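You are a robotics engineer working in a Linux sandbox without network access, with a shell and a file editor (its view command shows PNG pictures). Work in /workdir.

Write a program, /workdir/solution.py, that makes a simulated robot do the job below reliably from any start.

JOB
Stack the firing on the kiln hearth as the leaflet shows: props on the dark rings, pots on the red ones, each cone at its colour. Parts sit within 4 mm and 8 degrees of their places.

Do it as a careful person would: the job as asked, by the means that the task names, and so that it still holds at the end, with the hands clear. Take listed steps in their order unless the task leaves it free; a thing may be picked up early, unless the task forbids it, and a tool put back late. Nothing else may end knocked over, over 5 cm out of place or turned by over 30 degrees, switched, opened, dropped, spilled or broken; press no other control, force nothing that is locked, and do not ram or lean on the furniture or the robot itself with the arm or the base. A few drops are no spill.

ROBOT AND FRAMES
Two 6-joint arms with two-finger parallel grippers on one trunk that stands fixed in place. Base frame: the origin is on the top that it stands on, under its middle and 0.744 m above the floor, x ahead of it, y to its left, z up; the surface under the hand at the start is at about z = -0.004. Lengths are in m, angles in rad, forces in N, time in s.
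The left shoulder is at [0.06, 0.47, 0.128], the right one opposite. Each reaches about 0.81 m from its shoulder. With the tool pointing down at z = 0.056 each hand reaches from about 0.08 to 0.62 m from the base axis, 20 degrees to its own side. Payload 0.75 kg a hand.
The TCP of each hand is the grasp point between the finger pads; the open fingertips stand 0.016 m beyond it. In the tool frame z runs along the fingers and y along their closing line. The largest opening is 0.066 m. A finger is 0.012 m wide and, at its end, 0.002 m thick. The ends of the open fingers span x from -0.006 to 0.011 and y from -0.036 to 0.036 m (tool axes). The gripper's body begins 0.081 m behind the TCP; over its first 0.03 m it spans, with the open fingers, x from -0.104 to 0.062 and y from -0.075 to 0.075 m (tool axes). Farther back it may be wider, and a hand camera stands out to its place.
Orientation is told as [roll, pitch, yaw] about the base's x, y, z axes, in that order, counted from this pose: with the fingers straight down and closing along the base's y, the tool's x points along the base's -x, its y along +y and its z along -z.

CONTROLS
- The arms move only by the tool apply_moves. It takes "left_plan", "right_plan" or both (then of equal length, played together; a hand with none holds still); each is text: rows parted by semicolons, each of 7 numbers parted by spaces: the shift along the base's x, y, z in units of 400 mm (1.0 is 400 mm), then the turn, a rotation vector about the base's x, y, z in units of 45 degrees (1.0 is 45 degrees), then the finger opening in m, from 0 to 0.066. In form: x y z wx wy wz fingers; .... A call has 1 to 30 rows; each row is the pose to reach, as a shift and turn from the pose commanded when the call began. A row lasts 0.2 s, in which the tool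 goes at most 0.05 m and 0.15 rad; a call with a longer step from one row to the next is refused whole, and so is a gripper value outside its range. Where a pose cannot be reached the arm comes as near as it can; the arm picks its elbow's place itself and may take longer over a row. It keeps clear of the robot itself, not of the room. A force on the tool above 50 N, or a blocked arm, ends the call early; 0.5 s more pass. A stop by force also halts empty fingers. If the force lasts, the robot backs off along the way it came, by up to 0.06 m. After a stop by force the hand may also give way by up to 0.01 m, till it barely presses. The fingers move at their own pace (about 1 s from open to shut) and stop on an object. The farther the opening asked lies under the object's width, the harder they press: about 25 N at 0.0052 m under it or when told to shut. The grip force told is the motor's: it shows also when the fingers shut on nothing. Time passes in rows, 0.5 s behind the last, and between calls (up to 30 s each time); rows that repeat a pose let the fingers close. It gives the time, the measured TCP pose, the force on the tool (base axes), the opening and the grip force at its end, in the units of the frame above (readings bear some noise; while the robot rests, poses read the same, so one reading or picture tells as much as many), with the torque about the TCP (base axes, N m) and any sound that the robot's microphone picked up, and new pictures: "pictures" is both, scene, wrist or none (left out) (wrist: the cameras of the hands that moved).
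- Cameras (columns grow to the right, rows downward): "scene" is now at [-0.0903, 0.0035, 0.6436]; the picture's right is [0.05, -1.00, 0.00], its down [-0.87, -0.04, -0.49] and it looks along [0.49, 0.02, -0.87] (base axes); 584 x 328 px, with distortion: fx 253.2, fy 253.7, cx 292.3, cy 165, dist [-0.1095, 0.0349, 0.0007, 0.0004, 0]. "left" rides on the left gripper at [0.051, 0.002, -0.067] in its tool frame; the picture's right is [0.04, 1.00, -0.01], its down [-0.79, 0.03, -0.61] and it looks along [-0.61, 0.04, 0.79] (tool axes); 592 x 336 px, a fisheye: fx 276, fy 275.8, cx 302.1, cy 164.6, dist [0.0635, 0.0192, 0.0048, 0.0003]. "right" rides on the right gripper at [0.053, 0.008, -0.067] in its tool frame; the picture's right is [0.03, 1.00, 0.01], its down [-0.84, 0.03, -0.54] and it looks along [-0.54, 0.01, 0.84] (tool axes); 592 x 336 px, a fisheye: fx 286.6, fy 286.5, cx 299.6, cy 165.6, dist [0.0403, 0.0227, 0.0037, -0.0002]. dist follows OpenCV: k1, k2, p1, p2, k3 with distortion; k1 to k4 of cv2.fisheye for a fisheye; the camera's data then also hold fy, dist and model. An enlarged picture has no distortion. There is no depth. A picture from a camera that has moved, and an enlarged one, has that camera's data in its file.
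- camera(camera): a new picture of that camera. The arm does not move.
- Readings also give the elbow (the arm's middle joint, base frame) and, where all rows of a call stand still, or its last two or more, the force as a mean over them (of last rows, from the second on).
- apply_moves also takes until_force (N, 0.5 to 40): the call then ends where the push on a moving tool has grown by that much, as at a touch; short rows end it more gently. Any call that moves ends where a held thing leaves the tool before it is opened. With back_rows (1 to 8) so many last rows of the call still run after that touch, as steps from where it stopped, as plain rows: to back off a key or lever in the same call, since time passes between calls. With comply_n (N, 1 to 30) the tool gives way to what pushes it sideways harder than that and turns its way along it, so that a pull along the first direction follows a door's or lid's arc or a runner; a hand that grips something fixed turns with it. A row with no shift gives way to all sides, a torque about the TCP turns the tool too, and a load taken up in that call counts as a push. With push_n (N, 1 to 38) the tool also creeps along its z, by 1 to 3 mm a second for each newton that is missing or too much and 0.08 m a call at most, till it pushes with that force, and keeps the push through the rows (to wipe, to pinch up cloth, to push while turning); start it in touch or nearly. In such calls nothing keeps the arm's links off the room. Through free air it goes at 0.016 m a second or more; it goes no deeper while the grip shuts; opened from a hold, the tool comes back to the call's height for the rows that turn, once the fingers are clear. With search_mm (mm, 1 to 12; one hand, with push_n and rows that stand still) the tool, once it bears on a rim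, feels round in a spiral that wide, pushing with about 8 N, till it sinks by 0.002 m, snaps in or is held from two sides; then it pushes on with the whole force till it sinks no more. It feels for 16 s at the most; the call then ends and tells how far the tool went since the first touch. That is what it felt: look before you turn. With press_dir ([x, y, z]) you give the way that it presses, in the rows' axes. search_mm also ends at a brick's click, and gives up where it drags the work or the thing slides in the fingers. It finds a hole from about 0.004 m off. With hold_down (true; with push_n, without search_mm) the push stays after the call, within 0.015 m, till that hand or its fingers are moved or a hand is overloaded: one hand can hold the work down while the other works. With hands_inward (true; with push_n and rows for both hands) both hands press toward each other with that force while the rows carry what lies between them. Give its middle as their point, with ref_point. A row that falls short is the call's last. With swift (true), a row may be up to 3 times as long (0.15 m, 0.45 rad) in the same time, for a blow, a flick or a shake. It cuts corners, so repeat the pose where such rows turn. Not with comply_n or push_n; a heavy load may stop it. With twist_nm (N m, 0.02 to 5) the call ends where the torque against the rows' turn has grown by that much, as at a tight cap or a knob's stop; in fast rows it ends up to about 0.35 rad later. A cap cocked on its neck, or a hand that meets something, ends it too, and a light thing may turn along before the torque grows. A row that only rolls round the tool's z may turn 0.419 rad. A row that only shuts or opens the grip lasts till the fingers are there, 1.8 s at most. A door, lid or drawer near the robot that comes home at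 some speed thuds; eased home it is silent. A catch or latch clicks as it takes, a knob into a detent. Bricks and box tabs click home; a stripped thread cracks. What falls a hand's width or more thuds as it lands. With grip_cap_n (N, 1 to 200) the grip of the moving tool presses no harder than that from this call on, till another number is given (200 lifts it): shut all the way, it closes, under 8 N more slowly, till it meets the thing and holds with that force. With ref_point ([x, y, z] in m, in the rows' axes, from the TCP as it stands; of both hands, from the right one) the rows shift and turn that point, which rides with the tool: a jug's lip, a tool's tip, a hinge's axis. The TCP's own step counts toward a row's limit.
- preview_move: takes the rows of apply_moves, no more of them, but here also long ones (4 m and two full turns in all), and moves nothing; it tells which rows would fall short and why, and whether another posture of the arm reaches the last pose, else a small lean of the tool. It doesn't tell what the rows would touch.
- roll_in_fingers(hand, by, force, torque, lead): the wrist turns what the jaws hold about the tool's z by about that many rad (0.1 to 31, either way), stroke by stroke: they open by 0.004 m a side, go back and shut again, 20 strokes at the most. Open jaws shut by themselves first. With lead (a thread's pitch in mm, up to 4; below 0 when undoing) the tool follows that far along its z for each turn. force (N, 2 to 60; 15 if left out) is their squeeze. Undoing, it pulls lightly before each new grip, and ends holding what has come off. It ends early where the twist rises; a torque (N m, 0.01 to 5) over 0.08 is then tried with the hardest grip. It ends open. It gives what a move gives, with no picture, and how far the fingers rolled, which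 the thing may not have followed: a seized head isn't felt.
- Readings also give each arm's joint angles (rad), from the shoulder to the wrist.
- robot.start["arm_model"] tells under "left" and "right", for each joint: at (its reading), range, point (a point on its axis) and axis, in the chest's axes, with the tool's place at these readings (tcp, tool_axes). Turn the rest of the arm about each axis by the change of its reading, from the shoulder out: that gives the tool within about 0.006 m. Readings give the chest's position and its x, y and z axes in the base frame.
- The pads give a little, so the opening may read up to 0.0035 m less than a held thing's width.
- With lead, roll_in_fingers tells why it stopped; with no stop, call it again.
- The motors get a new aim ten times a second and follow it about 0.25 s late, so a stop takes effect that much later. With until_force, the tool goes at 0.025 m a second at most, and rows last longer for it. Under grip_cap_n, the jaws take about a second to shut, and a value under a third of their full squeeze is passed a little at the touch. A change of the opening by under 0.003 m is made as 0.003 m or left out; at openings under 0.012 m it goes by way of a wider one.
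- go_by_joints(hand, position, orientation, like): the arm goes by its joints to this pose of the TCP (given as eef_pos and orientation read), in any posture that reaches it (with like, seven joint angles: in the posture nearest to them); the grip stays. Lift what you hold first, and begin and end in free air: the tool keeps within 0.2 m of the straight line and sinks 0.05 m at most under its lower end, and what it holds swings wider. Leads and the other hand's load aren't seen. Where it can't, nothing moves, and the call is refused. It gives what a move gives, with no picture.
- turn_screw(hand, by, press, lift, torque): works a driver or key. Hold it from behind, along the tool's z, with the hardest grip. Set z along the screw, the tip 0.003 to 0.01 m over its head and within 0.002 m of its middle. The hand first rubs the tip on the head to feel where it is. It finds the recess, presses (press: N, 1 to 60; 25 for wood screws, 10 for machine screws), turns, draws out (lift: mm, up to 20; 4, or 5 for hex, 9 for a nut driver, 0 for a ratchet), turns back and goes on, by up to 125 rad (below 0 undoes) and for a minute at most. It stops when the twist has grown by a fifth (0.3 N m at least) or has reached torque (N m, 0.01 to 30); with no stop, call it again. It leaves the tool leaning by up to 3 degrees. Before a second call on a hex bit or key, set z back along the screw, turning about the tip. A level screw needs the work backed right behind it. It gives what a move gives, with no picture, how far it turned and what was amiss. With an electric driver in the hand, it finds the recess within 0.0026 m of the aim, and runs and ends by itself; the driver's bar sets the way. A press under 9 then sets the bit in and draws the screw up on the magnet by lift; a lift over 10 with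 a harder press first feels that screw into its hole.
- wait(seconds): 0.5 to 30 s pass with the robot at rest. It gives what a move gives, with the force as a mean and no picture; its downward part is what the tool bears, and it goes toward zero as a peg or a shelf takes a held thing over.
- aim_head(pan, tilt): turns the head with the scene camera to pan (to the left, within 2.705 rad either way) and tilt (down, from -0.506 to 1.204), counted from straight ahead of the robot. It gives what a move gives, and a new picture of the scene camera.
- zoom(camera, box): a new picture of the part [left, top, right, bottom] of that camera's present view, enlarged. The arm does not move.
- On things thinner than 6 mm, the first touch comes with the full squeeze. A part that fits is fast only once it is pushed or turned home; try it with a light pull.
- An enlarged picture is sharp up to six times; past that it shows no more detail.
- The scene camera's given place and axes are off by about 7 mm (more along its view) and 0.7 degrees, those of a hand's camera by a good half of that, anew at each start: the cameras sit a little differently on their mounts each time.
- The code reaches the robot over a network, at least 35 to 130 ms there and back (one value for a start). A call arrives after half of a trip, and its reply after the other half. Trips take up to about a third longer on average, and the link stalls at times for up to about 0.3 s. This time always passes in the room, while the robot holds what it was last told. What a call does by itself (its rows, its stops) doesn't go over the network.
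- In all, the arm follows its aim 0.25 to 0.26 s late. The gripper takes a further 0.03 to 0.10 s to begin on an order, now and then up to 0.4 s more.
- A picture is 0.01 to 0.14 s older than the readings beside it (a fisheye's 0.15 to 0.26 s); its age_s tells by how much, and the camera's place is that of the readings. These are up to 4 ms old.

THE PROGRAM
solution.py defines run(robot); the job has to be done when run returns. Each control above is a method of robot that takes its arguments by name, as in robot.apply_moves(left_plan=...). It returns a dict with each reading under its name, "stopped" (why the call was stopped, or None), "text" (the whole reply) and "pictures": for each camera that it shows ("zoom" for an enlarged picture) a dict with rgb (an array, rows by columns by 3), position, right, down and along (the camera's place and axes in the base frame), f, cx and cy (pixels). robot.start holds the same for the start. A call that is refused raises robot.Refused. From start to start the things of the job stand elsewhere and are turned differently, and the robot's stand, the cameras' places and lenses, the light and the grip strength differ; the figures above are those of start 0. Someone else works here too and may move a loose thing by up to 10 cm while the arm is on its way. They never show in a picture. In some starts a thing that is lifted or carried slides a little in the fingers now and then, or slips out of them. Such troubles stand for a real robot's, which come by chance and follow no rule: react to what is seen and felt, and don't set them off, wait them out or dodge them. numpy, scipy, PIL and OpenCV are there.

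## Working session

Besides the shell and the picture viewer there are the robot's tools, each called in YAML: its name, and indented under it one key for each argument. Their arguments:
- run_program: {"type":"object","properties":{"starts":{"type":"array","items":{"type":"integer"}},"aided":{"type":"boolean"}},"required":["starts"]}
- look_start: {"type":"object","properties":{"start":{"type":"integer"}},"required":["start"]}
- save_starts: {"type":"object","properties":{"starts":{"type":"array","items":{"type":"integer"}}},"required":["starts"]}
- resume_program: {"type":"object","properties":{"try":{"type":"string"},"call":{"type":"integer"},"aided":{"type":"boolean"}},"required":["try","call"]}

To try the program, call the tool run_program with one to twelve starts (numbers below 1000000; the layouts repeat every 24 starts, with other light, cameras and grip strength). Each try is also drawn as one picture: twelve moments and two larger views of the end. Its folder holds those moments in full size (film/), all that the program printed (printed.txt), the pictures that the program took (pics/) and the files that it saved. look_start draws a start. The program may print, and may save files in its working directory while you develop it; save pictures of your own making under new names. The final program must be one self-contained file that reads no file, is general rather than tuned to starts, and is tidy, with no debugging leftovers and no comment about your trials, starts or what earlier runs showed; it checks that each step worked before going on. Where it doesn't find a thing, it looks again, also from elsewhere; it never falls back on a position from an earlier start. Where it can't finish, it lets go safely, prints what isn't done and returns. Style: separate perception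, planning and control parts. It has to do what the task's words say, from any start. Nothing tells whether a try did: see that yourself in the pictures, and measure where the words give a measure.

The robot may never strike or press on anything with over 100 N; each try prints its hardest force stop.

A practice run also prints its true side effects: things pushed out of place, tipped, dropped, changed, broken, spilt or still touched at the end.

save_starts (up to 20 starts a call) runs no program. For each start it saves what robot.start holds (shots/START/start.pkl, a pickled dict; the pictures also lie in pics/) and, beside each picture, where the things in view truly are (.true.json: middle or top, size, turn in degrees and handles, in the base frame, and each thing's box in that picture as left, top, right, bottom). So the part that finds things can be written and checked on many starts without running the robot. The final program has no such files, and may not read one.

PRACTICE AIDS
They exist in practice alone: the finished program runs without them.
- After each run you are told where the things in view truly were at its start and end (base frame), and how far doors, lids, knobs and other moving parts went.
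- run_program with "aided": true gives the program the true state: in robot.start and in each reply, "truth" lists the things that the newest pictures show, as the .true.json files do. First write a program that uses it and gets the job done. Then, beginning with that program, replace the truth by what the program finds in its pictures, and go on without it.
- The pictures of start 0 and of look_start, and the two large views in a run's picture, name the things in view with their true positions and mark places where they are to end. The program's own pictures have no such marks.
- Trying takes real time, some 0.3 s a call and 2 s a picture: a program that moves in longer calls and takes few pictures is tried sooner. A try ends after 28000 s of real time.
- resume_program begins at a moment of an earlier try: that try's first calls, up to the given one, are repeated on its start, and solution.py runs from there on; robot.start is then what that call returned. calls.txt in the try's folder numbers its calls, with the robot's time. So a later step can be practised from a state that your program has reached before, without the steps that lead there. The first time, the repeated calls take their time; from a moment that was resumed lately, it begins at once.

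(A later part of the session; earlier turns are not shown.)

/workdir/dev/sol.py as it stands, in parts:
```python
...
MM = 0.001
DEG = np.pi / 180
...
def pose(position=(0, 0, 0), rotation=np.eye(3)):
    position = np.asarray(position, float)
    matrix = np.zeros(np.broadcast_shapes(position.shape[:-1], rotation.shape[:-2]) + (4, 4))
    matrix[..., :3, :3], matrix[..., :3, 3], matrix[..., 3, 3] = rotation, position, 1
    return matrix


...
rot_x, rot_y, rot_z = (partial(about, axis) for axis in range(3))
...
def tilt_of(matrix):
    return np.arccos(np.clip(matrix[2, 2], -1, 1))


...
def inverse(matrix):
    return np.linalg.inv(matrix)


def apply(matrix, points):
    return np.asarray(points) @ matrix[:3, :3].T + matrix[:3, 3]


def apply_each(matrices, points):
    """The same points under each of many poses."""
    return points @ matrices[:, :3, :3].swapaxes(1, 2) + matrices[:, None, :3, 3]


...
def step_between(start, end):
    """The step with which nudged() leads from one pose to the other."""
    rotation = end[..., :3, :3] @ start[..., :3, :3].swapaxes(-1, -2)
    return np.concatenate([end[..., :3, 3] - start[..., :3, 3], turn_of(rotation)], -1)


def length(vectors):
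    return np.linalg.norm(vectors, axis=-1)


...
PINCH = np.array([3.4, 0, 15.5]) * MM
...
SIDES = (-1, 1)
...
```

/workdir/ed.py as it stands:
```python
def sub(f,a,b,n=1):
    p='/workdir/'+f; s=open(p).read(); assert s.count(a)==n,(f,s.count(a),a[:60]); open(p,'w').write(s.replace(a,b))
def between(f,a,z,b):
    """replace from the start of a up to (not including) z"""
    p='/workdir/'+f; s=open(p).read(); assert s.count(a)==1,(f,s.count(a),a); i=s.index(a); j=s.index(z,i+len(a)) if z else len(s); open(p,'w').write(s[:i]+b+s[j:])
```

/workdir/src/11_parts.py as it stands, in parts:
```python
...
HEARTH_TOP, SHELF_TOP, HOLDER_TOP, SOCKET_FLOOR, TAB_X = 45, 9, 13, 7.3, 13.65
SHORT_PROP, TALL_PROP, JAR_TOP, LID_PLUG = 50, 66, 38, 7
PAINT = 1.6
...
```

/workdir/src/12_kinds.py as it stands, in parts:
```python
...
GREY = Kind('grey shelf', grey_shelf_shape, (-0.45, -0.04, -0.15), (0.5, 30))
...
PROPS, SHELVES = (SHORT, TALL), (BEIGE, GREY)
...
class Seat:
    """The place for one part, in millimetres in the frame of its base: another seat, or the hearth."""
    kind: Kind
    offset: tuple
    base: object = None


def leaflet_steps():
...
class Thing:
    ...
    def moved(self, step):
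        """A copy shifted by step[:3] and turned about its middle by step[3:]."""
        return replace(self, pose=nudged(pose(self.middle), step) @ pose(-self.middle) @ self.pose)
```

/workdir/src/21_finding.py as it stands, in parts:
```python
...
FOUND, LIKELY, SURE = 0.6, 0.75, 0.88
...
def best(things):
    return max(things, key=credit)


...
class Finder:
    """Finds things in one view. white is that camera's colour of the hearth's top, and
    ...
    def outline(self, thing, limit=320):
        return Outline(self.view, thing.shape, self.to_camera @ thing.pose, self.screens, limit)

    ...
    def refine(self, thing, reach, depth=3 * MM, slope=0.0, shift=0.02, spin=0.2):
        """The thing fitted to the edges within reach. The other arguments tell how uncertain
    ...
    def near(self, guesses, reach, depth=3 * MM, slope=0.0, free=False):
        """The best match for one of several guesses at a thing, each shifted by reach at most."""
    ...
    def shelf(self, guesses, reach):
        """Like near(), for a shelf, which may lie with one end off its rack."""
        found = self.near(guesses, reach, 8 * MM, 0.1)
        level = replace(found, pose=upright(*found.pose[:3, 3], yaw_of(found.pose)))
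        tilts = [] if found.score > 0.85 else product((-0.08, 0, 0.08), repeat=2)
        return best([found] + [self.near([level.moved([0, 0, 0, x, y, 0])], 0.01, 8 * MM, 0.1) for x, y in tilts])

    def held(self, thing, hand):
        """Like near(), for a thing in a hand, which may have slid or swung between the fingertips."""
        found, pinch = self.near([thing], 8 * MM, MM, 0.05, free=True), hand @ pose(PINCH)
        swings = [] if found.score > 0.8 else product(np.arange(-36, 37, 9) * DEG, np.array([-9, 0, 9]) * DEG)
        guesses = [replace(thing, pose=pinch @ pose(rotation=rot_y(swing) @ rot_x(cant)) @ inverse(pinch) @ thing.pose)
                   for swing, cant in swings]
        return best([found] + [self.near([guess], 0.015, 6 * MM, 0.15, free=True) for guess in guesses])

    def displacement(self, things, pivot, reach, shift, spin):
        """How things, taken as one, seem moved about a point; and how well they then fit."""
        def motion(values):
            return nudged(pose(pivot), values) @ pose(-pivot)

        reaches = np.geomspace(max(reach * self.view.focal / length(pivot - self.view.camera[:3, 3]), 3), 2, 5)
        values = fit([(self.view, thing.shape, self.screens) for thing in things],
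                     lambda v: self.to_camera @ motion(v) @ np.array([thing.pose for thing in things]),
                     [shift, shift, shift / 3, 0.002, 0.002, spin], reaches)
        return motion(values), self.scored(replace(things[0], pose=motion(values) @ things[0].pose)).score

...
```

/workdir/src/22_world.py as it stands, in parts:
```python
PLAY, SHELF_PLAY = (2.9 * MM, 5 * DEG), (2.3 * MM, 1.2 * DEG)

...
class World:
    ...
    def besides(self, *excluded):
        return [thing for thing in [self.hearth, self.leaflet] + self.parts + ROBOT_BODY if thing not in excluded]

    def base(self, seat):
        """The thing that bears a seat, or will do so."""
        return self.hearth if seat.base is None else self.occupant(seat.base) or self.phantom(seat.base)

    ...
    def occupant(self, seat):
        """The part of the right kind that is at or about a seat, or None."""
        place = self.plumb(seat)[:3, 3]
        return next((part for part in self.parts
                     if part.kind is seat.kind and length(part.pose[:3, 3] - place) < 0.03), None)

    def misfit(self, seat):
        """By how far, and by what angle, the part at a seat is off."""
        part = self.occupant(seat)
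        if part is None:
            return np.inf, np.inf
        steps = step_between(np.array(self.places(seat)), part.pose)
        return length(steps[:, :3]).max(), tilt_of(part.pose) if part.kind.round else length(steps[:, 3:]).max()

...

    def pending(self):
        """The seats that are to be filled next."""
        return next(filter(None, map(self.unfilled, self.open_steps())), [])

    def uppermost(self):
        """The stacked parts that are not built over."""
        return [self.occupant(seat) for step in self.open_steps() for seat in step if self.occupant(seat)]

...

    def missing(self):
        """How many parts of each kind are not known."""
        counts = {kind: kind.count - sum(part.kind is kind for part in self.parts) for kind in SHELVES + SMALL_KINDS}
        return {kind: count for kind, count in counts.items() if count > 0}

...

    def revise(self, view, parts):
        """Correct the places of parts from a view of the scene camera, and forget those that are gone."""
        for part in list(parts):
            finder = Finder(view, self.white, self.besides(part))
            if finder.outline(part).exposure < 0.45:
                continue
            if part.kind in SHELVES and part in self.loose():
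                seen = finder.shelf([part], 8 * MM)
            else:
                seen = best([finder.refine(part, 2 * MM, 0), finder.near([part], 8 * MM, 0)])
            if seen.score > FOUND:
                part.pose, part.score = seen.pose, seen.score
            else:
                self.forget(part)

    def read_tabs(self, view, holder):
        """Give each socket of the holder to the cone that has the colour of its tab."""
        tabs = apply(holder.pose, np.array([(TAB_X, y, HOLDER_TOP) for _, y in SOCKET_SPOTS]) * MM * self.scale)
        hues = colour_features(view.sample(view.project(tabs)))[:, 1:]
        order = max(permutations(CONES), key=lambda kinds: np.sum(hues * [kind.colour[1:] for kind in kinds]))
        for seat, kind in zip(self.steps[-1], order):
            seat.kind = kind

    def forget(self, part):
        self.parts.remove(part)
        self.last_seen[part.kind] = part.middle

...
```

```bash
cd /workdir && cat ed.py build.py dev/debug.py dev/dry.py dev/logs.py && sed -n 1,45p src/13_robot.py
```

```text
def sub(f,a,b,n=1):
    p='/workdir/'+f; s=open(p).read(); assert s.count(a)==n,(f,s.count(a),a[:60]); open(p,'w').write(s.replace(a,b))
def between(f,a,z,b):
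    """replace from the start of a up to (not including) z"""
    p='/workdir/'+f; s=open(p).read(); assert s.count(a)==1,(f,s.count(a),a); i=s.index(a); j=s.index(z,i+len(a)) if z else len(s); open(p,'w').write(s[:i]+b+s[j:])
import glob,sys
src='\n\n'.join(open(f).read().rstrip('\n')+'\n' for f in sorted(glob.glob('/workdir/src/*.py')))
open('/workdir/dev/sol.py','w').write(src)
if sys.argv[1:]!=['-']:
    open('/workdir/solution.py','w').write(src+''.join('\n\n'+open(f).read() for f in sys.argv[1:]))
# ---- development hooks (not part of the final program) ----
import pickle as _pk, time as _tm, traceback as _tb
np.set_printoptions(precision=2, suppress=True, linewidth=220)
class _D: job = None; n = 0; t = 0; notes = None; log = None; truth = None; k = 0; replay = False; pic = 0
def note(*a):
    print('[%d t%.0f c%.0f]' % (_D.n, _D.t, _tm.process_time()), *a, file=_D.notes, flush=True)
def _strip(r):
    r = dict(r); r['pictures'] = {c: {k: v for k, v in p.items() if k != 'rgb'} for c, p in (r.get('pictures') or {}).items()}; return r
def _snap():
    j = _D.job; w = j and j.world
    if not w: return None
    return dict(scale=w.scale, white=w.white, backdrop=w.backdrop, hearth=w.hearth.pose, leaflet=(w.leaflet.shape.half[0] * 2000, w.leaflet.pose),
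                parts=[(p.kind.name, p.pose, p.score) for p in w.parts], rack=[(p.kind.name, p.pose) for p in w.rack], head=j.head.pose,
                arms=[dict(shoulder=a.linkage.shoulder, offsets=a.linkage.offsets, mount=a.mount, white=a.white, state=_strip(a.state)) for a in j.arms])
class _Rec:
    def __init__(s, r): s.r = r; s.start = r.start; s.Refused = r.Refused; _pk.dump((0, 'start', {}, _strip(r.start), None), _D.log)
    def __getattr__(s, name):
        def call(**k):
            _D.n += 1; r = getattr(s.r, name)(**k); _D.t = r.get('t', _D.t)
            if r.get('truth'): _D.truth = r['truth']
            if name == 'zoom': _D.pic = _D.n
            _pk.dump((_D.n, name, k, _strip(r), _snap() if name == 'zoom' else None), _D.log); _D.log.flush()
            extra = [l for l in r['text'].split('\n') if name != 'zoom' and name != 'camera' and not l.startswith(('t:', 'left_', 'right_', 'chest', 'head')) and 'joints allow' not in l and 'stops so far' not in l and 'hardest at' not in l]
            if r.get('stopped') or extra: note('  !!', r.get('stopped'), str(extra)[:200])
            return r
        return call
def _hook(owner, name, after=None, before=None):
    glob = isinstance(owner, dict); f = owner[name] if glob else getattr(owner, name)
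    def g(*a, **k):
        b = before(*a, **k) if before else None
        r = f(*a, **k)
        if after: after(r, b, *a, **k)
        return r
    if glob: owner[name] = g
    else: setattr(owner, name, g)
def _st(a, b): s = step_between(a, b); return '%s %s' % ((s[:3] * 1000).round(1), (s[3:] / DEG).round(1))
def _draw(f, things):
    v = f.view
    if v.size[0] > 700: return
    if not hasattr(v, 'im'): v.im = v.rgb[..., ::-1].copy()
    for t in things:
        o = f.outline(t).match(2.5); m = np.abs(o.misses(f.to_camera @ t.pose))
        for p, e, w in zip(o.expected, m, o.weights): cv2.circle(v.im, tuple(np.round(p * 16).astype(int)), 10, (0, 255, 0) if e < 1.5 and w > 0.3 else (0, 0, 255), -1, cv2.LINE_AA, 4)
    cv2.putText(v.im, str(_D.pic), (5, 20), 0, 0.7, (255, 255, 0), 2); cv2.imwrite('o%04d.jpg' % _D.pic, v.im, [1, 88])
def _pp(T): return '%s yaw %.0f tilt %.0f' % ((T[:3, 3] * 1000).round(1), yaw_of(T) / DEG, tilt_of(T) / DEG)
_hook(Finder, 'near', lambda r, b, f, g, *a, **k: f.white is None and not k and f.view.size[0] < 700 and (note('  near', r.kind.name, '%.2f' % r.score, _st(g[0].pose, r.pose)), _draw(f, [r])))
_hook(Finder, 'held', lambda r, b, f, t, h: (note('  held', r.kind.name, '%.2f' % r.score, _st(t.pose, r.pose)), _draw(f, [r])))
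_hook(World, 'revise', lambda r, b, w, v, parts: [_draw(Finder(v, None, w.besides(p)), [p]) for p in parts])
_hook(Finder, 'displacement', lambda r, b, f, th, pv, *a, **k: (note('  base', th[0].kind.name, '%.2f' % r[1], _st(pose(pv), r[0] @ pose(pv))), _draw(f, [replace(t, pose=r[0] @ t.pose) for t in th])))
_hook(globals(), 'locate_camera', lambda r, b, v, *a: note('  cam %.2f' % r[1], _st(v.camera, r[0])))
_hook(globals(), 'locate_mount', lambda r, b, v, m, o: note('  mount', None if r is None else (apply(inverse(r), PINCH) - apply(inverse(m), PINCH)) * 1000))
def _cal(r, b, w, arms, S, M):
    note('calibrated scale %.4f -> %.4f' % (w.scale, r[2]), 'hearth', _pp(r[1]))
    for a, (l, m) in zip(arms, r[0]):
        e = np.array([step_between(l.hand(s.angles), r[1] @ pose(s.camera[:3, 3] * r[2] / w.scale, s.camera[:3, :3]) @ inverse(m)) for s in S[a]]) * 1000
        note(' ', a.name, len(e), 'off', l.offsets * 1000, 'base', _st(a.nominal.shoulder, l.shoulder), 'pinch', (apply(inverse(m), PINCH) - apply(inverse(a.mount), PINCH)) * 1000, 'res', length(e[:, :3]).round(1), length(e[:, 3:]).round(0))
_hook(globals(), 'calibrate', _cal)
_hook(Arm, 'glide', lambda r, b, a, goal, *x, **k: note('    glide %.0fmm' % (1000 * length(b[:3, 3] - a.linkage.hand(goal)[:3, 3])), ((a.hand - a.linkage.hand(goal))[:3, 3] * 1000).round(1), 'at', (a.hand[:3, 3] * 1000).round(), 'gap %.1f' % (a.gap * 1000)), lambda a, *x, **k: a.hand)
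def _steer0(a, p, t, w, *x): _D.st = [(p, t, w)]; _shift(None, None, a, None)
def _shift(r, b, a, o):
    p, t, w = _D.st[0]; e = t - apply(a.hand, p); _D.st.append('%.1f/%.1f' % (e @ w * 1000, 1000 * length(e - e @ w * w)))
_hook(Arm, 'shift', _shift)
_hook(Arm, 'steer', lambda r, b, *a: note('  steer', *_D.st[1:]), _steer0)
_hook(Arm, 'spread', lambda r, b, a, o: note('  spread %.1f -> %.1f force %.0f' % (o * 1000, a.gap * 1000, a.state[a.name + '_grip_force']), _st(b, a.hand)), lambda a, o: a.hand)
_hook(Handler, 'carry_out', None, lambda j, m: note('MOVE', m.part.kind.name, m.arm.name, 'seat' if m.seat else 'ASIDE', 'cost %.1f' % m.cost, 'lean %.0f' % (np.arctan2(-m.grip[2, 0], -m.grip[2, 2]) / DEG), 'from', _pp(m.part.pose), 'to', _pp(m.goal)))
_hook(Job, 'review', lambda r, b, j, parts: note('REVIEW', *['%s %s %.2f %s;' % (p.kind.name, '' if p in j.world.parts else 'LOST', p.score, ''.join('%.1f/%.1f' % (j.world.misfit(s)[0] * 1000, j.world.misfit(s)[1] / DEG) for s in j.world.seats if j.world.occupant(s) is p)) for p in parts]))
_hook(Handler, 'inspect', lambda r, b, h, g, base: setattr(_D, 'aim', r))
_hook(Handler, 'let_go', None, lambda h, g: setattr(_D, 'rel', (h.part, (h.arm.hand @ inverse(h.grip))[:3, 3], g[:3, 3], getattr(_D, 'aim', g)[:3, 3])))
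_hook(Job, 'check', lambda r, b, j, m=None: m and note('PUT', m.kind.name.split()[-1], int(m not in j.world.loose()), *['%.2f' % v for p in (_D.rel[1], _D.rel[3], m.pose[:3, 3]) for v in (p - _D.rel[2]) * 1000]))
_hook(Job, 'take_stock', lambda r, b, j: note('STOCK missing', [k.name for k in j.world.missing()], 'new', [(p.kind.name, _pp(p.pose), round(p.score, 2)) for p in j.world.parts if p not in b]), lambda j: list(j.world.parts))
_hook(globals(), 'has_stirred', lambda r, b, t, *a: r and note('STIRRED', t.kind.name, _pp(t.pose)))
_hook(World, 'forget', lambda r, b, w, p: note('FORGET', p.kind.name, _pp(p.pose)))
_hook(World, 'read_tabs', lambda r, b, w, v, h: note('TABS', [s.kind.name for s in w.steps[-1]]))
_hook(Handler, 'scout', lambda r, b, h, hand: note('SCOUT', h.arm.name, _pp(hand), 'new', [(p.kind.name, _pp(p.pose), round(p.score, 2)) for p in h.world.parts if p not in b]), lambda h, hand: list(h.world.parts))
_hook(Job, '__init__', lambda r, b, j, robot: setattr(_D, 'job', j))
_hook(World, '__init__', lambda r, b, w, v: note('WORLD missing', [k.name for k in w.missing()]))
_hook(Trouble, '__init__', lambda r, b, t, m: note('TROUBLE', m))
_run = run
def run(robot):
    _D.notes = open('notes.txt', 'w'); _D.log = open('log.pkl', 'wb')
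    try: _run(_Rec(robot))
    except Exception: note(_tb.format_exc()); print('CRASH', _tb.format_exc()[-300:])
    finally:
        _pk.dump((_D.n, 'end', {}, {}, _snap()), _D.log); _D.log.close(); note('END'); print('calls', _D.n, 'cpu %.0f' % _tm.process_time())
"""Dry run of the planner on surveyed layouts, no robot."""
from geo import *; import sys,time,os
np.set_printoptions(precision=3,suppress=True,linewidth=200)
KINDS={k.name:k for k in SHELVES+SMALL_KINDS}
def world_of(d):
    w=World.__new__(World); w.scale=d['scale']; w.white=d['white']; w.backdrop=d['backdrop']; w.shapes={k:k.build(w.scale) for k in (HEARTH,)+SHELVES+SMALL_KINDS}
    w.hearth=Thing(HEARTH,w.shapes[HEARTH],d['hearth']); w.leaflet=Thing(LEAFLET,leaflet_shape(d['leaflet'][0]),d['leaflet'][1])
    w.parts=[Thing(KINDS[n],w.shapes[KINDS[n]],T,s) for n,T,s in d['parts']]; w.rack=[Thing(KINDS[n],w.shapes[KINDS[n]],T) for n,T in d['rack']]
    w.last_seen={}; w.steps=leaflet_steps(); w.seats=[s for st in w.steps for s in st]; return w
def layout(s):
    f=f'/workdir/dev/world{s}.pkl'
    if not os.path.exists(f):
        log=pickle.load(open(f'/workdir/runs/007_start{s}/log.pkl','rb')); V=[viewof(c) for c in zooms(log,'tile')]
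        c=V[0].camera[:3,3]; M=merge(V,pose(c,LOOKING_DOWN),750,np.array([c[1]-0.7,c[0]-0.85])/c[2],np.array([c[1]+0.66,c[0]+0.1])/c[2]); w=World(M); print(s,'missing',[k.name for k in w.missing()])
        pickle.dump(dict(scale=w.scale,white=w.white,backdrop=w.backdrop,hearth=w.hearth.pose,leaflet=(w.leaflet.shape.half[0]*2000,w.leaflet.pose),parts=[(p.kind.name,p.pose,p.score) for p in w.parts],rack=[(p.kind.name,p.pose) for p in w.rack]),open(f,'wb'))
    return world_of(pickle.load(open(f,'rb')))
class Fake:
    def __init__(s,name,side): s.name=name; s.side=side; s.linkage=s.nominal=Linkage(pose((0.06,side*0.47,0.128))); s.hand=s.rest=pose((0.3,side*0.5,0.28),pointing(0,0)); s.opening=s.gap=0.066; s.n=[]
    @property
    def angles(s): return s.linkage.angles(s.hand)
    def glide(s,q,*a,**k): s.hand=s.linkage.hand(q); s.n.append(round(s.hand[2,3]*100))
def dry(w,verbose,most=34):
    arms=[Fake('left',1),Fake('right',-1)]; P=Planner(w,arms); H={a:Handler(a,w,P) for a in arms}; out=[]
    nv=[sum(P.vantage(a,w.hearth.middle,a.side*y,*st) is not None for y,*st in VANTAGES) for a in arms]
    try:
        for _ in range(most):
            seats=w.pending()
            if not seats: break
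            t0=time.time(); m=P.tidy() or P.rescue(seats) or P.next_move(seats); t1=time.time(); a=m.arm; j=H[a]; a.n=[]; a.opening=a.gap=P.opening(m.part); out.append(m); p0=m.part.pose[:2,3]
            j.travel(backed(m.part.pose@m.grip,STAND_OFF)); a.hand=shifted(m.part.pose@m.grip,HOVER*UP); a.opening=a.gap=P.width(m.part); a.n.append('|'); j.part,j.grip=m.part,m.grip
            g=P.release(a,m.part,m.grip,[m.goal]); j.travel(shifted(g@m.grip,HOVER*UP)); j.part=None; m.part.pose=g; a.opening=P.opening(m.part); a.hand=backed(g@m.grip,STAND_OFF); a.n.append('|'); j.travel(a.rest)
            if verbose: print('%-12s %-5s %-5s cost %5.1f lean %3.0f'%(m.part.kind.name,a.name,'seat' if m.seat else 'aside',m.cost,np.arctan2(-m.grip[2,0],-m.grip[2,2])/DEG),p0,g[:2,3],'tilt %.0f'%(tilt_of(g)/DEG),'%.1fs %.1fs'%(t1-t0,time.time()-t1),*a.n)
    except Trouble as t: print('TROUBLE',t,out and out[-1].part.kind.name)
    return nv,len(out),[(m.part.kind.name,round(m.cost)) for m in out if m.cost>(12 if m.seat else 22)][:5]
if __name__=='__main__':
    for s in map(int,sys.argv[1:]): t=time.time(); print(s,*dry(layout(s),len(sys.argv)==2),'%.0fs'%(time.time()-t))
from dry import *
import glob,json
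def load(run):
    f=open(f'/workdir/runs/{run}/log.pkl','rb'); L=[]
    while True:
        try: L.append(pickle.load(f))
        except EOFError: return L
def reading(r,h): return pose(r[h+'_eef_pos'],Rotation.from_euler('xyz',r[h+'_orientation']).as_matrix()@pointing(0,0))
def joints(r,h): s=1 if h=='left' else -1; return np.delete(r[h+'_joint angles'],2)*[-s,1,1,-s,1,-s]
def moves(L,h):
    side=1 if h=='left' else -1; K=Linkage(pose((0.06,side*0.47,0.128))); cmd=None; out=[]
    for n,name,k,r,_ in L:
        if name=='go_by_joints' and k['hand']==h: cmd=pose(k['position'],pointing(0,0))
        if name=='apply_moves' and h+'_plan' in k and cmd is not None:
            rows=np.array([[float(v) for v in x.split()] for x in k[h+'_plan'].split(';')]); C=np.array([nudged(cmd,x[:6]*([0.4]*3+[45*DEG]*3)) for x in rows]); cmd=C[-1]
            out.append(dict(n=n,c=K.angles(cmd),rows=K.angles(C),q=joints(r,h),e=K.angles(reading(r,h)),T=reading(r,h),F=K.hand(joints(r,h)),o=rows[-1,6],gap=r[h+'_opening'],r=r))
            if r['stopped']: cmd=reading(r,h)
    return out
class Pic:
    def __init__(s,n,cam,meta,file,snap): s.n,s.cam,s.meta,s.file,s.snap=n,cam,meta,file,snap
    def view(s): return viewof(dict(s.meta,rgb=cv2.imread(s.file)[...,::-1].copy()))
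def pics(run):
    Z=[x for x in load(run) if x[1]=='zoom']; F=sorted(glob.glob(f'/workdir/runs/{run}/pics/*_zoom.png'),key=lambda f:int(f.split('/')[-1].split('_')[0]))
    return [Pic(n,k['camera'],r['pictures']['zoom'],f,s) for (n,_,k,r,s),f in zip(Z,F)]
def survey(P,i=0,head=None):
    V=[p.view() for p in P[i:i+9]]; read=V[0].camera; down=inverse(read)@pose(read[:3,3],LOOKING_DOWN); head=read if head is None else head
    for v in V: v.camera=head
    x,y,z=head[:3,3]; return merge(V,head@down,750,np.array([y-0.7,x-0.85])/z,np.array([y+0.66,x+0.1])/z)
def surveys(P):
    """indices in P where a survey starts"""
    key=lambda p:(p.cam,round(p.meta['f']),round(p.meta['cx']),round(p.meta['cy']))
    return [i for i,p in enumerate(P) if key(p)==key(P[0])]
# ======================================================================================
# The robot's own build
# ======================================================================================

UPPER_ARM, FOREARM, WRIST_TO_TCP = np.array([0.05955, 0, 0.3]), 0.3, 0.1997
JOINTS_LOW = np.array([-2.2, -1.3, 0.5, -2.6, 0.3, -2.98])
JOINTS_HIGH = np.array([2.2, 1.17, 2.85, 2.6, 2.14, 2.98])
LEVERS = np.array([0.5, 0.5, 0.36, 0.2, 0.2, 0.05])
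WIDEST = 0.066
PINCH = np.array([3.4, 0, 15.5]) * MM


class Linkage:
    """An arm's kinematics; offsets are the true joint angles less those that are read."""

    def __init__(self, shoulder, offsets=0.0):
        self.shoulder, self.offsets = shoulder, offsets

    def links(self, angles):
        """The poses of the forearm (at the elbow) and of the hand."""
        q = np.moveaxis(angles + self.offsets, -1, 0)
        upper = rot_z(q[0]) @ rot_y(q[1])
        forearm = self.shoulder @ pose(upper @ UPPER_ARM, upper @ rot_y(q[2]))
        wrist = pose(FOREARM * UP, rot_z(q[3]) @ rot_y(q[4]) @ rot_z(q[5]))
        return forearm, forearm @ wrist @ pose(WRIST_TO_TCP * UP)

    def hand(self, angles):
        return self.links(angles)[1]

    def angles(self, hand):
        """The joint angles for poses of the hand; out of reach the elbow is straight."""
        local = inverse(self.shoulder) @ hand @ pose(-WRIST_TO_TCP * UP)
        x, y, z = np.moveaxis(local[..., :3, 3], -1, 0)
        upper, crook = length(UPPER_ARM), np.arctan2(UPPER_ARM[0], UPPER_ARM[2])
        bend = np.arccos(np.clip((x * x + y * y + z * z - upper ** 2 - FOREARM ** 2) / (2 * upper * FOREARM), -1, 1))
        slant = np.arctan2(np.hypot(x, y), z) - np.arctan2(FOREARM * np.sin(bend), upper + FOREARM * np.cos(bend))
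        wrist = (rot_z(np.arctan2(y, x)) @ rot_y(slant + bend)).swapaxes(-1, -2) @ local[..., :3, :3]
        return np.stack([np.arctan2(y, x), slant - crook, bend + crook,
                         np.arctan2(wrist[..., 1, 2], wrist[..., 0, 2]), np.arccos(np.clip(wrist[..., 2, 2], -1, 1)),
                         np.arctan2(wrist[..., 2, 1], -wrist[..., 2, 0])], -1) - self.offsets


def leeway(angles):
    """How far the joint that is nearest to its limit is from it."""
    return np.minimum(angles - JOINTS_LOW, JOINTS_HIGH - angles).min(-1)
```

```bash
cd /workdir && cp -r src src_bak_024 && cat > /tmp/e1.py <<'EOF'
import sys; sys.path.insert(0,'/workdir')
from ed import *
W='src/22_world.py'
sub(W,"PLAY, SHELF_PLAY = (2.9 * MM, 5 * DEG), (2.3 * MM, 1.2 * DEG)",
"""# A part that is off by more than PLAY is placed anew; once it bears others, by more than FULL_PLAY.
PLAY, FULL_PLAY = (2.9 * MM, 5 * DEG), (3.7 * MM, 7 * DEG)""")
between(W,"    def misfit(self, seat):","    def pending(self):",'''    def riders(self, part):
        """The stacked parts that stand on a part."""
        seats = [seat for seat in self.seats if seat.base and seat.base.kind is part.kind]
        return [rider for rider in map(self.occupant, seats) if rider and self.occupant(seats[0].base) is part]

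    def misfit(self, seat):
        """By how far, and by what angle, the part at a seat is off; a shelf counts by its ends."""
        part, places = self.occupant(seat), np.array(self.places(seat))
        ends = np.outer(SIDES, (0.1 * (part.kind in SHELVES), 0, 0))
        angle = tilt_of(part.pose) if part.kind.round else length(step_between(places, part.pose)[:, 3:]).max()
        return np.array([length(apply_each(places, ends) - apply(part.pose, ends)).max(), angle])

    def is_filled(self, seat):
        part = self.occupant(seat)
        return bool(part) and all(self.misfit(seat) < (FULL_PLAY if seat.tries > 2 or self.riders(part) else PLAY))

    def unfilled(self, seats):
        return [seat for seat in seats if not self.is_filled(seat)]

    def open_steps(self):
        """The steps whose parts are not built over yet."""
        roofs = [index for index, step in enumerate(self.steps) if step[0].kind in SHELVES and self.occupant(step[0])]
        return self.steps[max(roofs, default=0):]

''')
between(W,"    def revise(self, view, parts):","    def read_tabs(",'''    def revise(self, view, parts):
        """Correct the places of parts from a view of the scene camera, and forget those that are gone."""
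        for part in parts[::-1]:
            finder, loose = Finder(view, self.white, self.besides(part)), part in self.loose()
            if finder.outline(part).exposure < 0.45:
                continue
            if part.kind in SHELVES and loose:
                seen = finder.shelf([part], 8 * MM)
            else:
                seen = best([finder.refine(part, 2 * MM, 0), finder.near([part], 8 * MM, 0)])
            if seen.score < FOUND and not loose:
                seen = finder.askew(part, 0.025)
            if seen.score > FOUND:
                part.pose, part.score = seen.pose, seen.score
            elif not self.riders(part):
                self.forget(part)

''')
sub(W,'''    def missing(self):''','''    def ledges(self):
        """Spots along the edges of the top shelf, once that is up; there a hand can come from low down."""
        shelves = [part for part in self.uppermost() if part.kind is GREY]
        return [spot for shelf in shelves for spot in apply(shelf.pose, np.array(LEDGE_SPOTS) * MM * self.scale)]

    def missing(self):''')
sub('src/11_parts.py',"SHORT_PROP, TALL_PROP, JAR_TOP","LEDGE_SPOTS = list(product((-30, -5, 20), (-45, 45), [SHELF_TOP]))\nSHORT_PROP, TALL_PROP, JAR_TOP")
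sub('src/12_kinds.py',"    base: object = None\n","    base: object = None\n    tries: int = 0\n")
F='src/21_finding.py'
between(F,"    def held(self, thing, hand):","    def displacement(",'''    def askew(self, thing, reach):
        """Like near(), for a thing that may have turned and tilted a little."""
        turns = [0] if thing.kind.round else np.arange(-4, 5) * 4 * MM / thing.shape.radius
        return self.near([thing.moved([0, 0, 0, 0, 0, angle]) for angle in turns], reach, 3 * MM, 0.1)

    def held(self, thing, hand):
        """Like near(), for a thing in a hand, which may have slid or swung between the fingertips."""
        def merit(find):
            return find.score * min(len(self.outline(find).points), len(self.outline(thing).points))

        found, pinch = self.near([thing], 8 * MM, MM, 0.05, free=True), hand @ pose(PINCH)
        swings = [] if found.score > 0.8 else product(np.arange(-36, 37, 9) * DEG, np.array([-9, 0, 9]) * DEG)
        motions = [pinch @ pose(rotation=rot_y(swing) @ rot_x(cant)) @ inverse(pinch) for swing, cant in swings]
        guesses = [replace(thing, pose=motion @ thing.pose) for motion in motions]
        return max([found] + [self.near([guess], 0.015, 6 * MM, 0.15, free=True) for guess in guesses], key=merit)

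''')
EOF
python3 /tmp/e1.py && sed -n 1,221p src/20_vision.py | sed -n 95,200p; grep -n "held" runs/023_start51/notes.txt | grep shelf
```

```text
    def match(self, reach):
        """Look for each sample's edge or line up to so many pixels to either side."""
        if len(self.points) == 0:
            return self
        step = 0.5 if reach < 8 else 1.0
        is_line = self.widths > 0
        gaps = np.round(np.where(is_line, np.maximum(1.6, 0.9 * self.widths), 1.0) / step).astype(int)
        span = int(reach / step) + 1
        offsets = np.arange(-span - gaps.max(), span + gaps.max() + 1) * step
        middle = self.expected[:, None] + offsets[:, None] * self.across[:, None]
        profile = sum(self.view.sample(middle + side * self.along[:, None]) for side in (-1.5, 0, 1.5)) / 3
        rows = np.arange(len(profile))[:, None]
        columns = np.arange(2 * span + 1) + gaps.max()
        here, before, after = (profile[rows, columns + side * gaps[:, None]] for side in (0, -1, 1))
        level = here.mean(1, keepdims=True) + 14
        mix = np.float32([[0.3, 1, 0.5], [0.55, -1, 0.5], [0.15, 0, -1]])
        border = length((after - before) / level @ mix)
        ridge = length((after + before - 2 * here) / level @ mix) / 2 - 0.3 * border
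        strength = np.where(is_line[:, None], ridge, border)
        left, peak, right = strength[:, :-2], strength[:, 1:-1], strength[:, 2:]
        places = offsets[columns][1:-1]
        merit = np.sqrt(np.clip(peak, 0, 0.4)) * np.exp(-0.7 * (places / reach) ** 2)
        merit *= (peak >= left) & (peak > right)
        best = (rows[:, 0], merit.argmax(1))
        bend = np.minimum(left[best] - 2 * peak[best] + right[best], -1e-6)
        found = places[best[1]] + step * np.clip(0.5 * (left[best] - right[best]) / bend, -1, 1)
        self.seen = self.expected + found[:, None] * self.across
        self.weights = np.clip((peak[best] - 0.025) / 0.06, 0, 1) * (merit[best] > 0)
        return self

    def leap(self, reach):
        """Look for the outline as a whole, up to so many pixels away."""
        if self.exposure > 0.4 and len(self.points) > 20:
            scores, shifts = self.view.edges(3).slide(self, reach)
            self.seen = self.expected + shifts[np.unravel_index(scores.argmax(), scores.shape)]
            self.weights[:] = np.clip(np.linalg.eigvalsh(np.cov(self.expected.T))[0] / 100, 0, 1)
        return self

    def misses(self, placement):
        """How far, in pixels, each sample lies from its edge at a placement."""
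        return ((self.view.pixels(apply(placement, self.points)) - self.seen) * self.across).sum(1)

    def support(self, placement, tolerance=1.5):
        """The share of the samples that lie on an edge."""
        if len(self.points) < 12:
            return 0.0
        return float(np.mean((np.abs(self.misses(placement)) < tolerance) * np.minimum(2 * self.weights, 1)))


def adjust(outlines, placements, values, spread, softness, rounds=3):
    """Robust least squares for values, whose prior is zero with the given spread.

    placements(values) gives one placement for each outline."""
    values, spread = np.array(values, float), np.asarray(spread, float)
    weights = np.concatenate([outline.weights for outline in outlines])

    def misses(trial):
        return np.concatenate([o.misses(p) for o, p in zip(outlines, placements(trial))])

    for _ in range(rounds):
        now = misses(values)
        slopes = np.stack([(misses(values + 1e-3 * row) - now) / 1e-3 for row in np.diag(spread)], 1)
        trust = weights / (1 + (now / softness) ** 2) ** 2 / (2 * softness) ** 2
        curvature = slopes.T @ (slopes * trust[:, None]) + np.eye(len(values))
        values -= spread * np.linalg.solve(curvature, slopes.T @ (trust * now) + values / spread)
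    return values


def fit(targets, placements, spread, reaches):
    """Fit values so that shapes lie on the edges in views; targets holds (view, shape, screens)."""
    values = np.zeros(len(spread))
    for reach in reaches:
        outlines = [Outline(view, shape, placement, screens).match(reach)
                    for (view, shape, screens), placement in zip(targets, placements(values))]
        values = adjust(outlines, placements, values, spread, max(0.4 * reach, 0.8))
    return values


def merge(views, camera, focal, low, high):
    """Join views taken from one place into that of a camera turned as given."""
    size = tuple(np.round((np.array(high) - low) * focal).astype(int))
    centre = -np.array(low) * focal
    lens = np.array([[focal, 0, centre[0]], [0, focal, centre[1]], [0, 0, 1]])
    total, share = np.zeros(size[::-1] + (3,), np.float32), np.zeros(size[::-1], np.float32)
    for view in views:
        own = np.array([[view.focal, 0, view.centre[0]], [0, view.focal, view.centre[1]], [0, 0, 1]])
        warp = lens @ camera[:3, :3].T @ view.camera[:3, :3] @ inverse(own)
        ramps = [np.minimum(np.arange(n), np.arange(n)[::-1]) for n in view.size[::-1]]
        weight = cv2.warpPerspective(np.float32(np.outer(*ramps)), warp, size)
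        total += weight[..., None] * cv2.warpPerspective(view.rgb, warp, size, flags=cv2.INTER_CUBIC,
                                                         borderMode=cv2.BORDER_REPLICATE)
        share += weight
    return View(np.uint8(total / np.maximum(share, 1e-6)[..., None] + 0.5), focal, centre, camera)


class EdgeMap:
    """A shrunken view's edge strength by direction, for sliding outlines over it."""

    DIRECTIONS = 12

    def __init__(self, features, shrink):
        self.shrink = shrink
        small = cv2.resize(features, None, fx=1 / shrink, fy=1 / shrink, interpolation=cv2.INTER_AREA)
        small = cv2.GaussianBlur(small, (0, 0), 0.6)
        dx, dy = (cv2.Scharr(small, cv2.CV_32F, *order, scale=1 / 16) for order in ((1, 0), (0, 1)))
        xx, xy, yy = (np.einsum('ijk,ijk->ij', a, b) for a, b in ((dx, dx), (dx, dy), (dy, dy)))
265:[323 t482 c73]   held beige shelf 0.85 [-0.3 -0.   0.4] [0.  0.1 0. ]
268:[325 t484 c74]   held beige shelf 0.83 [ 0. -0.  0.] [0. 0. 0.]
439:[547 t794 c92]   held grey shelf 1.00 [ -4.   24.5 -17. ] [ 5.  25.6  8.5]
442:[549 t799 c93]   held grey shelf 1.00 [ -3.9   2.  -13. ] [4.6 6.7 8.5]
446:[551 t803 c93]   held grey shelf 0.93 [ 6.8 16.4 -0.6] [ 0.   0.  -0.1]
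805:[1065 t1615 c254]   held grey shelf 0.88 [-0.7 -0.2  0.3] [-0.1  0.3 -0.1]
808:[1067 t1617 c254]   held grey shelf 0.86 [ 0.   0.1 -0. ] [-0.1 -0.  -0. ]
```

```bash
cd /workdir && for r in runs/021_* runs/023_* runs/018_*; do echo "== $r"; grep -A22 "MOVE .* shelf" $r/notes.txt | grep -E "MOVE .* shelf|held .* shelf" | cut -c1-110; done 2>/dev/null | head -120
```

```text
== runs/021_start26
[260 t392 c46] MOVE beige shelf left seat cost 3.8 lean -10 from [502.3 328.8  13.7] yaw 95 tilt 0 to [377.   
[276 t420 c48]   held beige shelf 0.81 [-0.3 -0.1  0.7] [0.3 0.8 0.2]
[278 t424 c48]   held beige shelf 0.82 [-0. -0.  0.] [ 0. -0.  0.]
[437 t638 c61] MOVE grey shelf left seat cost 4.8 lean -20 from [317.9 400.6  11.6] yaw 89 tilt 0 to [377.   2
[453 t665 c62]   held grey shelf 0.81 [-0.4 -0.   0.7] [ 0.4 -0.2  0. ]
[455 t666 c62]   held grey shelf 0.80 [-0.  0.  0.] [ 0.   0.1 -0. ]
== runs/021_start29
[265 t408 c47] MOVE beige shelf left seat cost 3.7 lean -10 from [432.1 351.1   4.6] yaw 79 tilt 0 to [368.4  
[281 t434 c47]   held beige shelf 0.81 [-0.6  0.1  0.3] [-0.3 -0.2  0.1]
[283 t436 c47]   held beige shelf 0.82 [ 0. -0.  0.] [0. 0. 0.]
[428 t645 c57] MOVE grey shelf left seat cost 4.7 lean -20 from [257.3 410.4   4.4] yaw 92 tilt 0 to [368.4  3
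[444 t671 c58]   held grey shelf 0.80 [-0.7  0.3  0.5] [-0.  -0.2  0.1]
[446 t673 c58]   held grey shelf 0.83 [ 0. -0.  0.] [0. 0. 0.]
== runs/021_start30
[306 t444 c67] MOVE beige shelf left seat cost 3.4 lean 0 from [259.  461.3   6.1] yaw -114 tilt 0 to [349.8  
[320 t464 c68]   held beige shelf 0.84 [-0.1 -0.1  0. ] [-0.1  0.4 -0.1]
[322 t466 c68]   held beige shelf 0.84 [0. 0. 0.] [ 0.  0. -0.]
[476 t692 c79] MOVE grey shelf left seat cost 3.4 lean 0 from [431.9 414.1   7. ] yaw -104 tilt 5 to [349.8  8
[490 t713 c82]   held grey shelf 0.79 [ 0.4 -0.1  1.4] [ 0.2  0.4 -0.2]
[492 t716 c82]   held grey shelf 0.81 [ 0. -0.  0.] [ 0.  0. -0.]
== runs/021_start31
[244 t403 c51] MOVE beige shelf left seat cost 3.4 lean 0 from [251.3 420.8   6.9] yaw -80 tilt 6 to [370.  12
[258 t424 c53]   held beige shelf 0.74 [-0.5 -0.1  0.4] [-0.9  0.5 -0.4]
[260 t427 c55]   held beige shelf 0.79 [ 0.1 -0.1 -0.2] [ 0.2 -0.1  0.1]
[445 t698 c70] MOVE grey shelf left seat cost 3.3 lean 0 from [396.7 476.2   7.4] yaw -69 tilt 0 to [370.  124
[459 t720 c71]   held grey shelf 0.81 [-0.  -0.2  0.1] [ 0.4  0.5 -0.4]
[461 t721 c71]   held grey shelf 0.83 [0. 0. 0.] [-0.  0.  0.]
== runs/021_start32
[270 t444 c55] MOVE beige shelf left seat cost 7.2 lean -30 from [424.8 278.    9. ] yaw -85 tilt 0 to [379.8 
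[287 t473 c58]   held beige shelf 0.83 [-0.5 -0.1  0.8] [0.2 0.6 0. ]
[289 t477 c58]   held beige shelf 0.83 [-0.   0.  -0.1] [-0.1 -0.   0. ]
[441 t710 c70] MOVE grey shelf left seat cost 11.2 lean 45 from [260.8 282.    8.1] yaw -98 tilt 0 to [379.8 -
[457 t738 c70]   held grey shelf 0.91 [-0.3  0.1  0.3] [ 0.1 -0.1  0.1]
[459 t740 c71]   held grey shelf 0.83 [-0.3  0.1  0.2] [0. 0. 0.]
== runs/021_start34
[237 t396 c50] MOVE beige shelf left seat cost 3.3 lean 0 from [283.7 434.4   4.2] yaw -87 tilt 0 to [372.8 10
[251 t417 c51]   held beige shelf 0.87 [ 0.1 -0.1  0.5] [0.2 0.4 0.1]
[253 t419 c51]   held beige shelf 0.87 [ 0. -0.  0.] [ 0. -0. -0.]
[396 t636 c63] MOVE grey shelf left seat cost 3.4 lean 0 from [433.3 444.    4. ] yaw -86 tilt 0 to [372.8 103
[410 t657 c63]   held grey shelf 0.81 [-0.1 -0.1  1.4] [ 0.2  0.6 -0.1]
[412 t659 c63]   held grey shelf 0.89 [0.  0.  0.2] [ 0. -0.  0.]
== runs/021_start35
[248 t391 c43] MOVE beige shelf left seat cost 3.4 lean 0 from [314.4 408.1   2.8] yaw -97 tilt 5 to [371.8  5
[262 t412 c43]   held beige shelf 0.85 [ 0.3 -0.1 -0.2] [ 0.4 -0.  -0. ]
[264 t413 c43]   held beige shelf 0.86 [-0.  0. -0.] [-0.  0. -0.]
[431 t643 c58] MOVE grey shelf left seat cost 3.7 lean 10 from [502.  408.7   3.6] yaw -100 tilt 0 to [371.8  
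[444 t663 c59]   held grey shelf 0.84 [ 0.3 -0.1  0.5] [0.2 0.3 0.1]
[446 t665 c60]   held grey shelf 0.81 [ 0.  -0.1  0.2] [ 0.1 -0.1  0. ]
== runs/023_start48
[240 t391 c77] MOVE beige shelf left seat cost 3.3 lean 0 from [281.6 380.3   9.5] yaw -83 tilt 0 to [369.8  6
[254 t411 c77]   held beige shelf 0.86 [ 0.2 -0.1  0. ] [-0.1  0.2  0.1]
[256 t413 c78]   held beige shelf 0.85 [ 0.  0. -0.] [-0.   0.1 -0. ]
[492 t739 c93] MOVE grey shelf left seat cost 3.6 lean 10 from [437.  372.1  10.2] yaw -83 tilt 0 to [369.8  6
[506 t759 c93]   held grey shelf 0.90 [-0.2 -0.1  0.2] [-0.   0.1  0. ]
[508 t760 c94]   held grey shelf 0.88 [0.  0.  0.1] [ 0.  -0.2 -0. ]
== runs/023_start49
[239 t384 c98] MOVE beige shelf left seat cost 3.6 lean 0 from [261.8 382.5   3.8] yaw -100 tilt 0 to [339.4  
[253 t404 c98]   held beige shelf 0.83 [-0.1 -0.2  0.8] [0.  0.3 0.1]
[255 t406 c100]   held beige shelf 0.75 [ 0.4 -0.   0.3] [ 0.1 -1.3 -0.1]
[440 t667 c114] MOVE grey shelf left seat cost 5.0 lean 20 from [422.6 335.8   3.6] yaw -94 tilt 0 to [339.4  
[455 t688 c116]   held grey shelf 0.84 [-0.3 -0.1  0. ] [-0.   0.2  0.1]
[457 t691 c117]   held grey shelf 0.85 [ 0. -0.  0.] [ 0.  -0.1  0. ]
== runs/023_start51
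[276 t424 c69] MOVE beige shelf left seat cost 5.0 lean 20 from [242.1 298.3   2.9] yaw -90 tilt 5 to [386.6 -
[308 t454 c73] MOVE beige shelf left seat cost 5.1 lean -20 from [243.6 296.9   3. ] yaw -90 tilt 5 to [386.6 
[323 t482 c73]   held beige shelf 0.85 [-0.3 -0.   0.4] [0.  0.1 0. ]
[325 t484 c74]   held beige shelf 0.83 [ 0. -0.  0.] [0. 0. 0.]
[485 t710 c83] MOVE grey shelf left seat cost 16.1 lean 50 from [421.8 275.5   2.6] yaw -101 tilt 5 to [386.6 
[505 t732 c87] MOVE grey shelf left seat cost 19.0 lean 50 from [421.8 275.4   2.6] yaw -101 tilt 5 to [386.6 
[532 t766 c90] MOVE grey shelf left seat cost 22.3 lean 50 from [420.9 274.8   2.5] yaw -101 tilt 5 to [386.6 
[547 t794 c92]   held grey shelf 1.00 [ -4.   24.5 -17. ] [ 5.  25.6  8.5]
[549 t799 c93]   held grey shelf 1.00 [ -3.9   2.  -13. ] [4.6 6.7 8.5]
[551 t803 c93]   held grey shelf 0.93 [ 6.8 16.4 -0.6] [ 0.   0.  -0.1]
[1049 t1589 c253] MOVE grey shelf left seat cost 6.2 lean 30 from [223.4  -4.4  -8.1] yaw -106 tilt 0 to [386.
[1065 t1615 c254]   held grey shelf 0.88 [-0.7 -0.2  0.3] [-0.1  0.3 -0.1]
[1067 t1617 c254]   held grey shelf 0.86 [ 0.   0.1 -0. ] [-0.1 -0.  -0. ]
== runs/023_start52
[242 t391 c41] MOVE beige shelf left seat cost 3.4 lean 0 from [262.1 453.9   8.2] yaw -99 tilt 0 to [349.   8
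[255 t411 c41]   held beige shelf 0.84 [-0.  -0.1  0.3] [-0.1  0.7 -0.1]
[257 t412 c41]   held beige shelf 0.85 [0. 0. 0.] [-0.  0.  0.]
[430 t645 c54] MOVE grey shelf left seat cost 3.4 lean 0 from [428.3 387.8   8.3] yaw -110 tilt 0 to [349.   8
[444 t666 c56]   held grey shelf 0.80 [ 0.6 -0.2  1.7] [ 0.3 -0.   0. ]
[446 t669 c57]   held grey shelf 0.78 [ 0. -0. -0.] [ 0. -0. -0.]
== runs/023_start57
[239 t388 c73] MOVE beige shelf left seat cost 3.7 lean 10 from [270.5 365.6  13.8] yaw -91 tilt 0 to [377.9  
[253 t408 c74]   held beige shelf 0.81 [ 0.6 -0.2  0.5] [-0.  -0.3  0. ]
[255 t410 c74]   held beige shelf 0.82 [-0.  -0.  -0.1] [-0.   0.4 -0. ]
[403 t624 c83] MOVE grey shelf left seat cost 4.8 lean 20 from [426.  353.4  13.5] yaw -88 tilt 0 to [377.9  4
[424 t652 c85]   held grey shelf 0.73 [-0.  -0.1  0.1] [-0.1  0.5  0.1]
[426 t655 c86]   held grey shelf 0.71 [0.1 0.  0.1] [-0.  -0.3 -0.1]
== runs/018_start11
== runs/018_start2
[258 t378 c38] MOVE beige shelf left seat cost 3.8 lean -10 from [501.6 327.3  13.6] yaw 95 tilt 0 to [376.8  
[276 t407 c40]   held beige shelf 0.76 [-0.3 -0.1  3.2] [ 0.3  0.9 -0.1]
[278 t410 c42]   held beige shelf 0.77 [-0.  -0.1  0. ] [ 0.1 -0.   0. ]
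== runs/018_start3
[236 t370 c42] MOVE beige shelf left seat cost 5.0 lean 20 from [241.7 298.1   2.7] yaw -90 tilt 5 to [385.4 -
[252 t392 c44]   held beige shelf 0.76 [ 1.1 -0.3 -4. ] [-0.2  0.9 -0.1]
[254 t395 c45]   held beige shelf 0.79 [ 0.1  0.1 -0. ] [-0.1 -0.1 -0.1]
[261 t403 c47]   held beige shelf 0.78 [-0. -0.  0.] [0. 0. 0.]
[266 t409 c48]   held beige shelf 0.80 [ 0.  0. -0.] [-0.  0. -0.]
[406 t614 c57] MOVE grey shelf left seat cost 7.3 lean -20 from [420.9 275.    2.5] yaw -101 tilt 5 to [385.4 
[422 t641 c57]   held grey shelf 0.84 [-0.8  0.1  1. ] [ 0.4 -0.2  0.4]
[424 t643 c57]   held grey shelf 0.82 [ 0. -0.  0.] [0.  0.1 0. ]
== runs/018_start4
[261 t420 c41] MOVE beige shelf left seat cost 3.4 lean 0 from [261.1 454.6   8.4] yaw -99 tilt 0 to [348.9  8
[276 t442 c43]   held beige shelf 0.78 [-0.1 -0.1  0.1] [-0.2  0.4 -0. ]
[278 t445 c43]   held beige shelf 0.80 [ 0.  -0.1  0. ] [-0.  0. -0.]
[289 t456 c45]   held beige shelf 0.81 [-0.  0. -0.] [-0. -0. -0.]
[293 t461 c46]   held beige shelf 0.78 [-0. -0.  0.] [ 0.  0. -0.]
[452 t699 c57] MOVE grey shelf left seat cost 3.3 lean 0 from [427.4 389.1   8.2] yaw -110 tilt 0 to [348.9  8
[466 t721 c58]   held grey shelf 0.81 [-0.5 -0.   0.6] [ 0.4  0.5 -0.1]
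[468 t723 c58]   held grey shelf 0.81 [ 0.  -0.  -0.1] [ 0.   0.1 -0. ]
== runs/018_start5
== runs/018_start9
[249 t389 c37] MOVE beige shelf left seat cost 3.7 lean 10 from [270.9 365.   14. ] yaw -92 tilt 0 to [377.5  
[262 t408 c38]   held beige shelf 0.86 [ 0.1 -0.2  0.1] [0.  0.4 0.1]
[264 t410 c38]   held beige shelf 0.88 [-0.  0. -0.] [-0.   0.1 -0. ]
[271 t416 c38]   held beige shelf 0.88 [ 0. -0. -0.] [ 0. -0.  0.]
```

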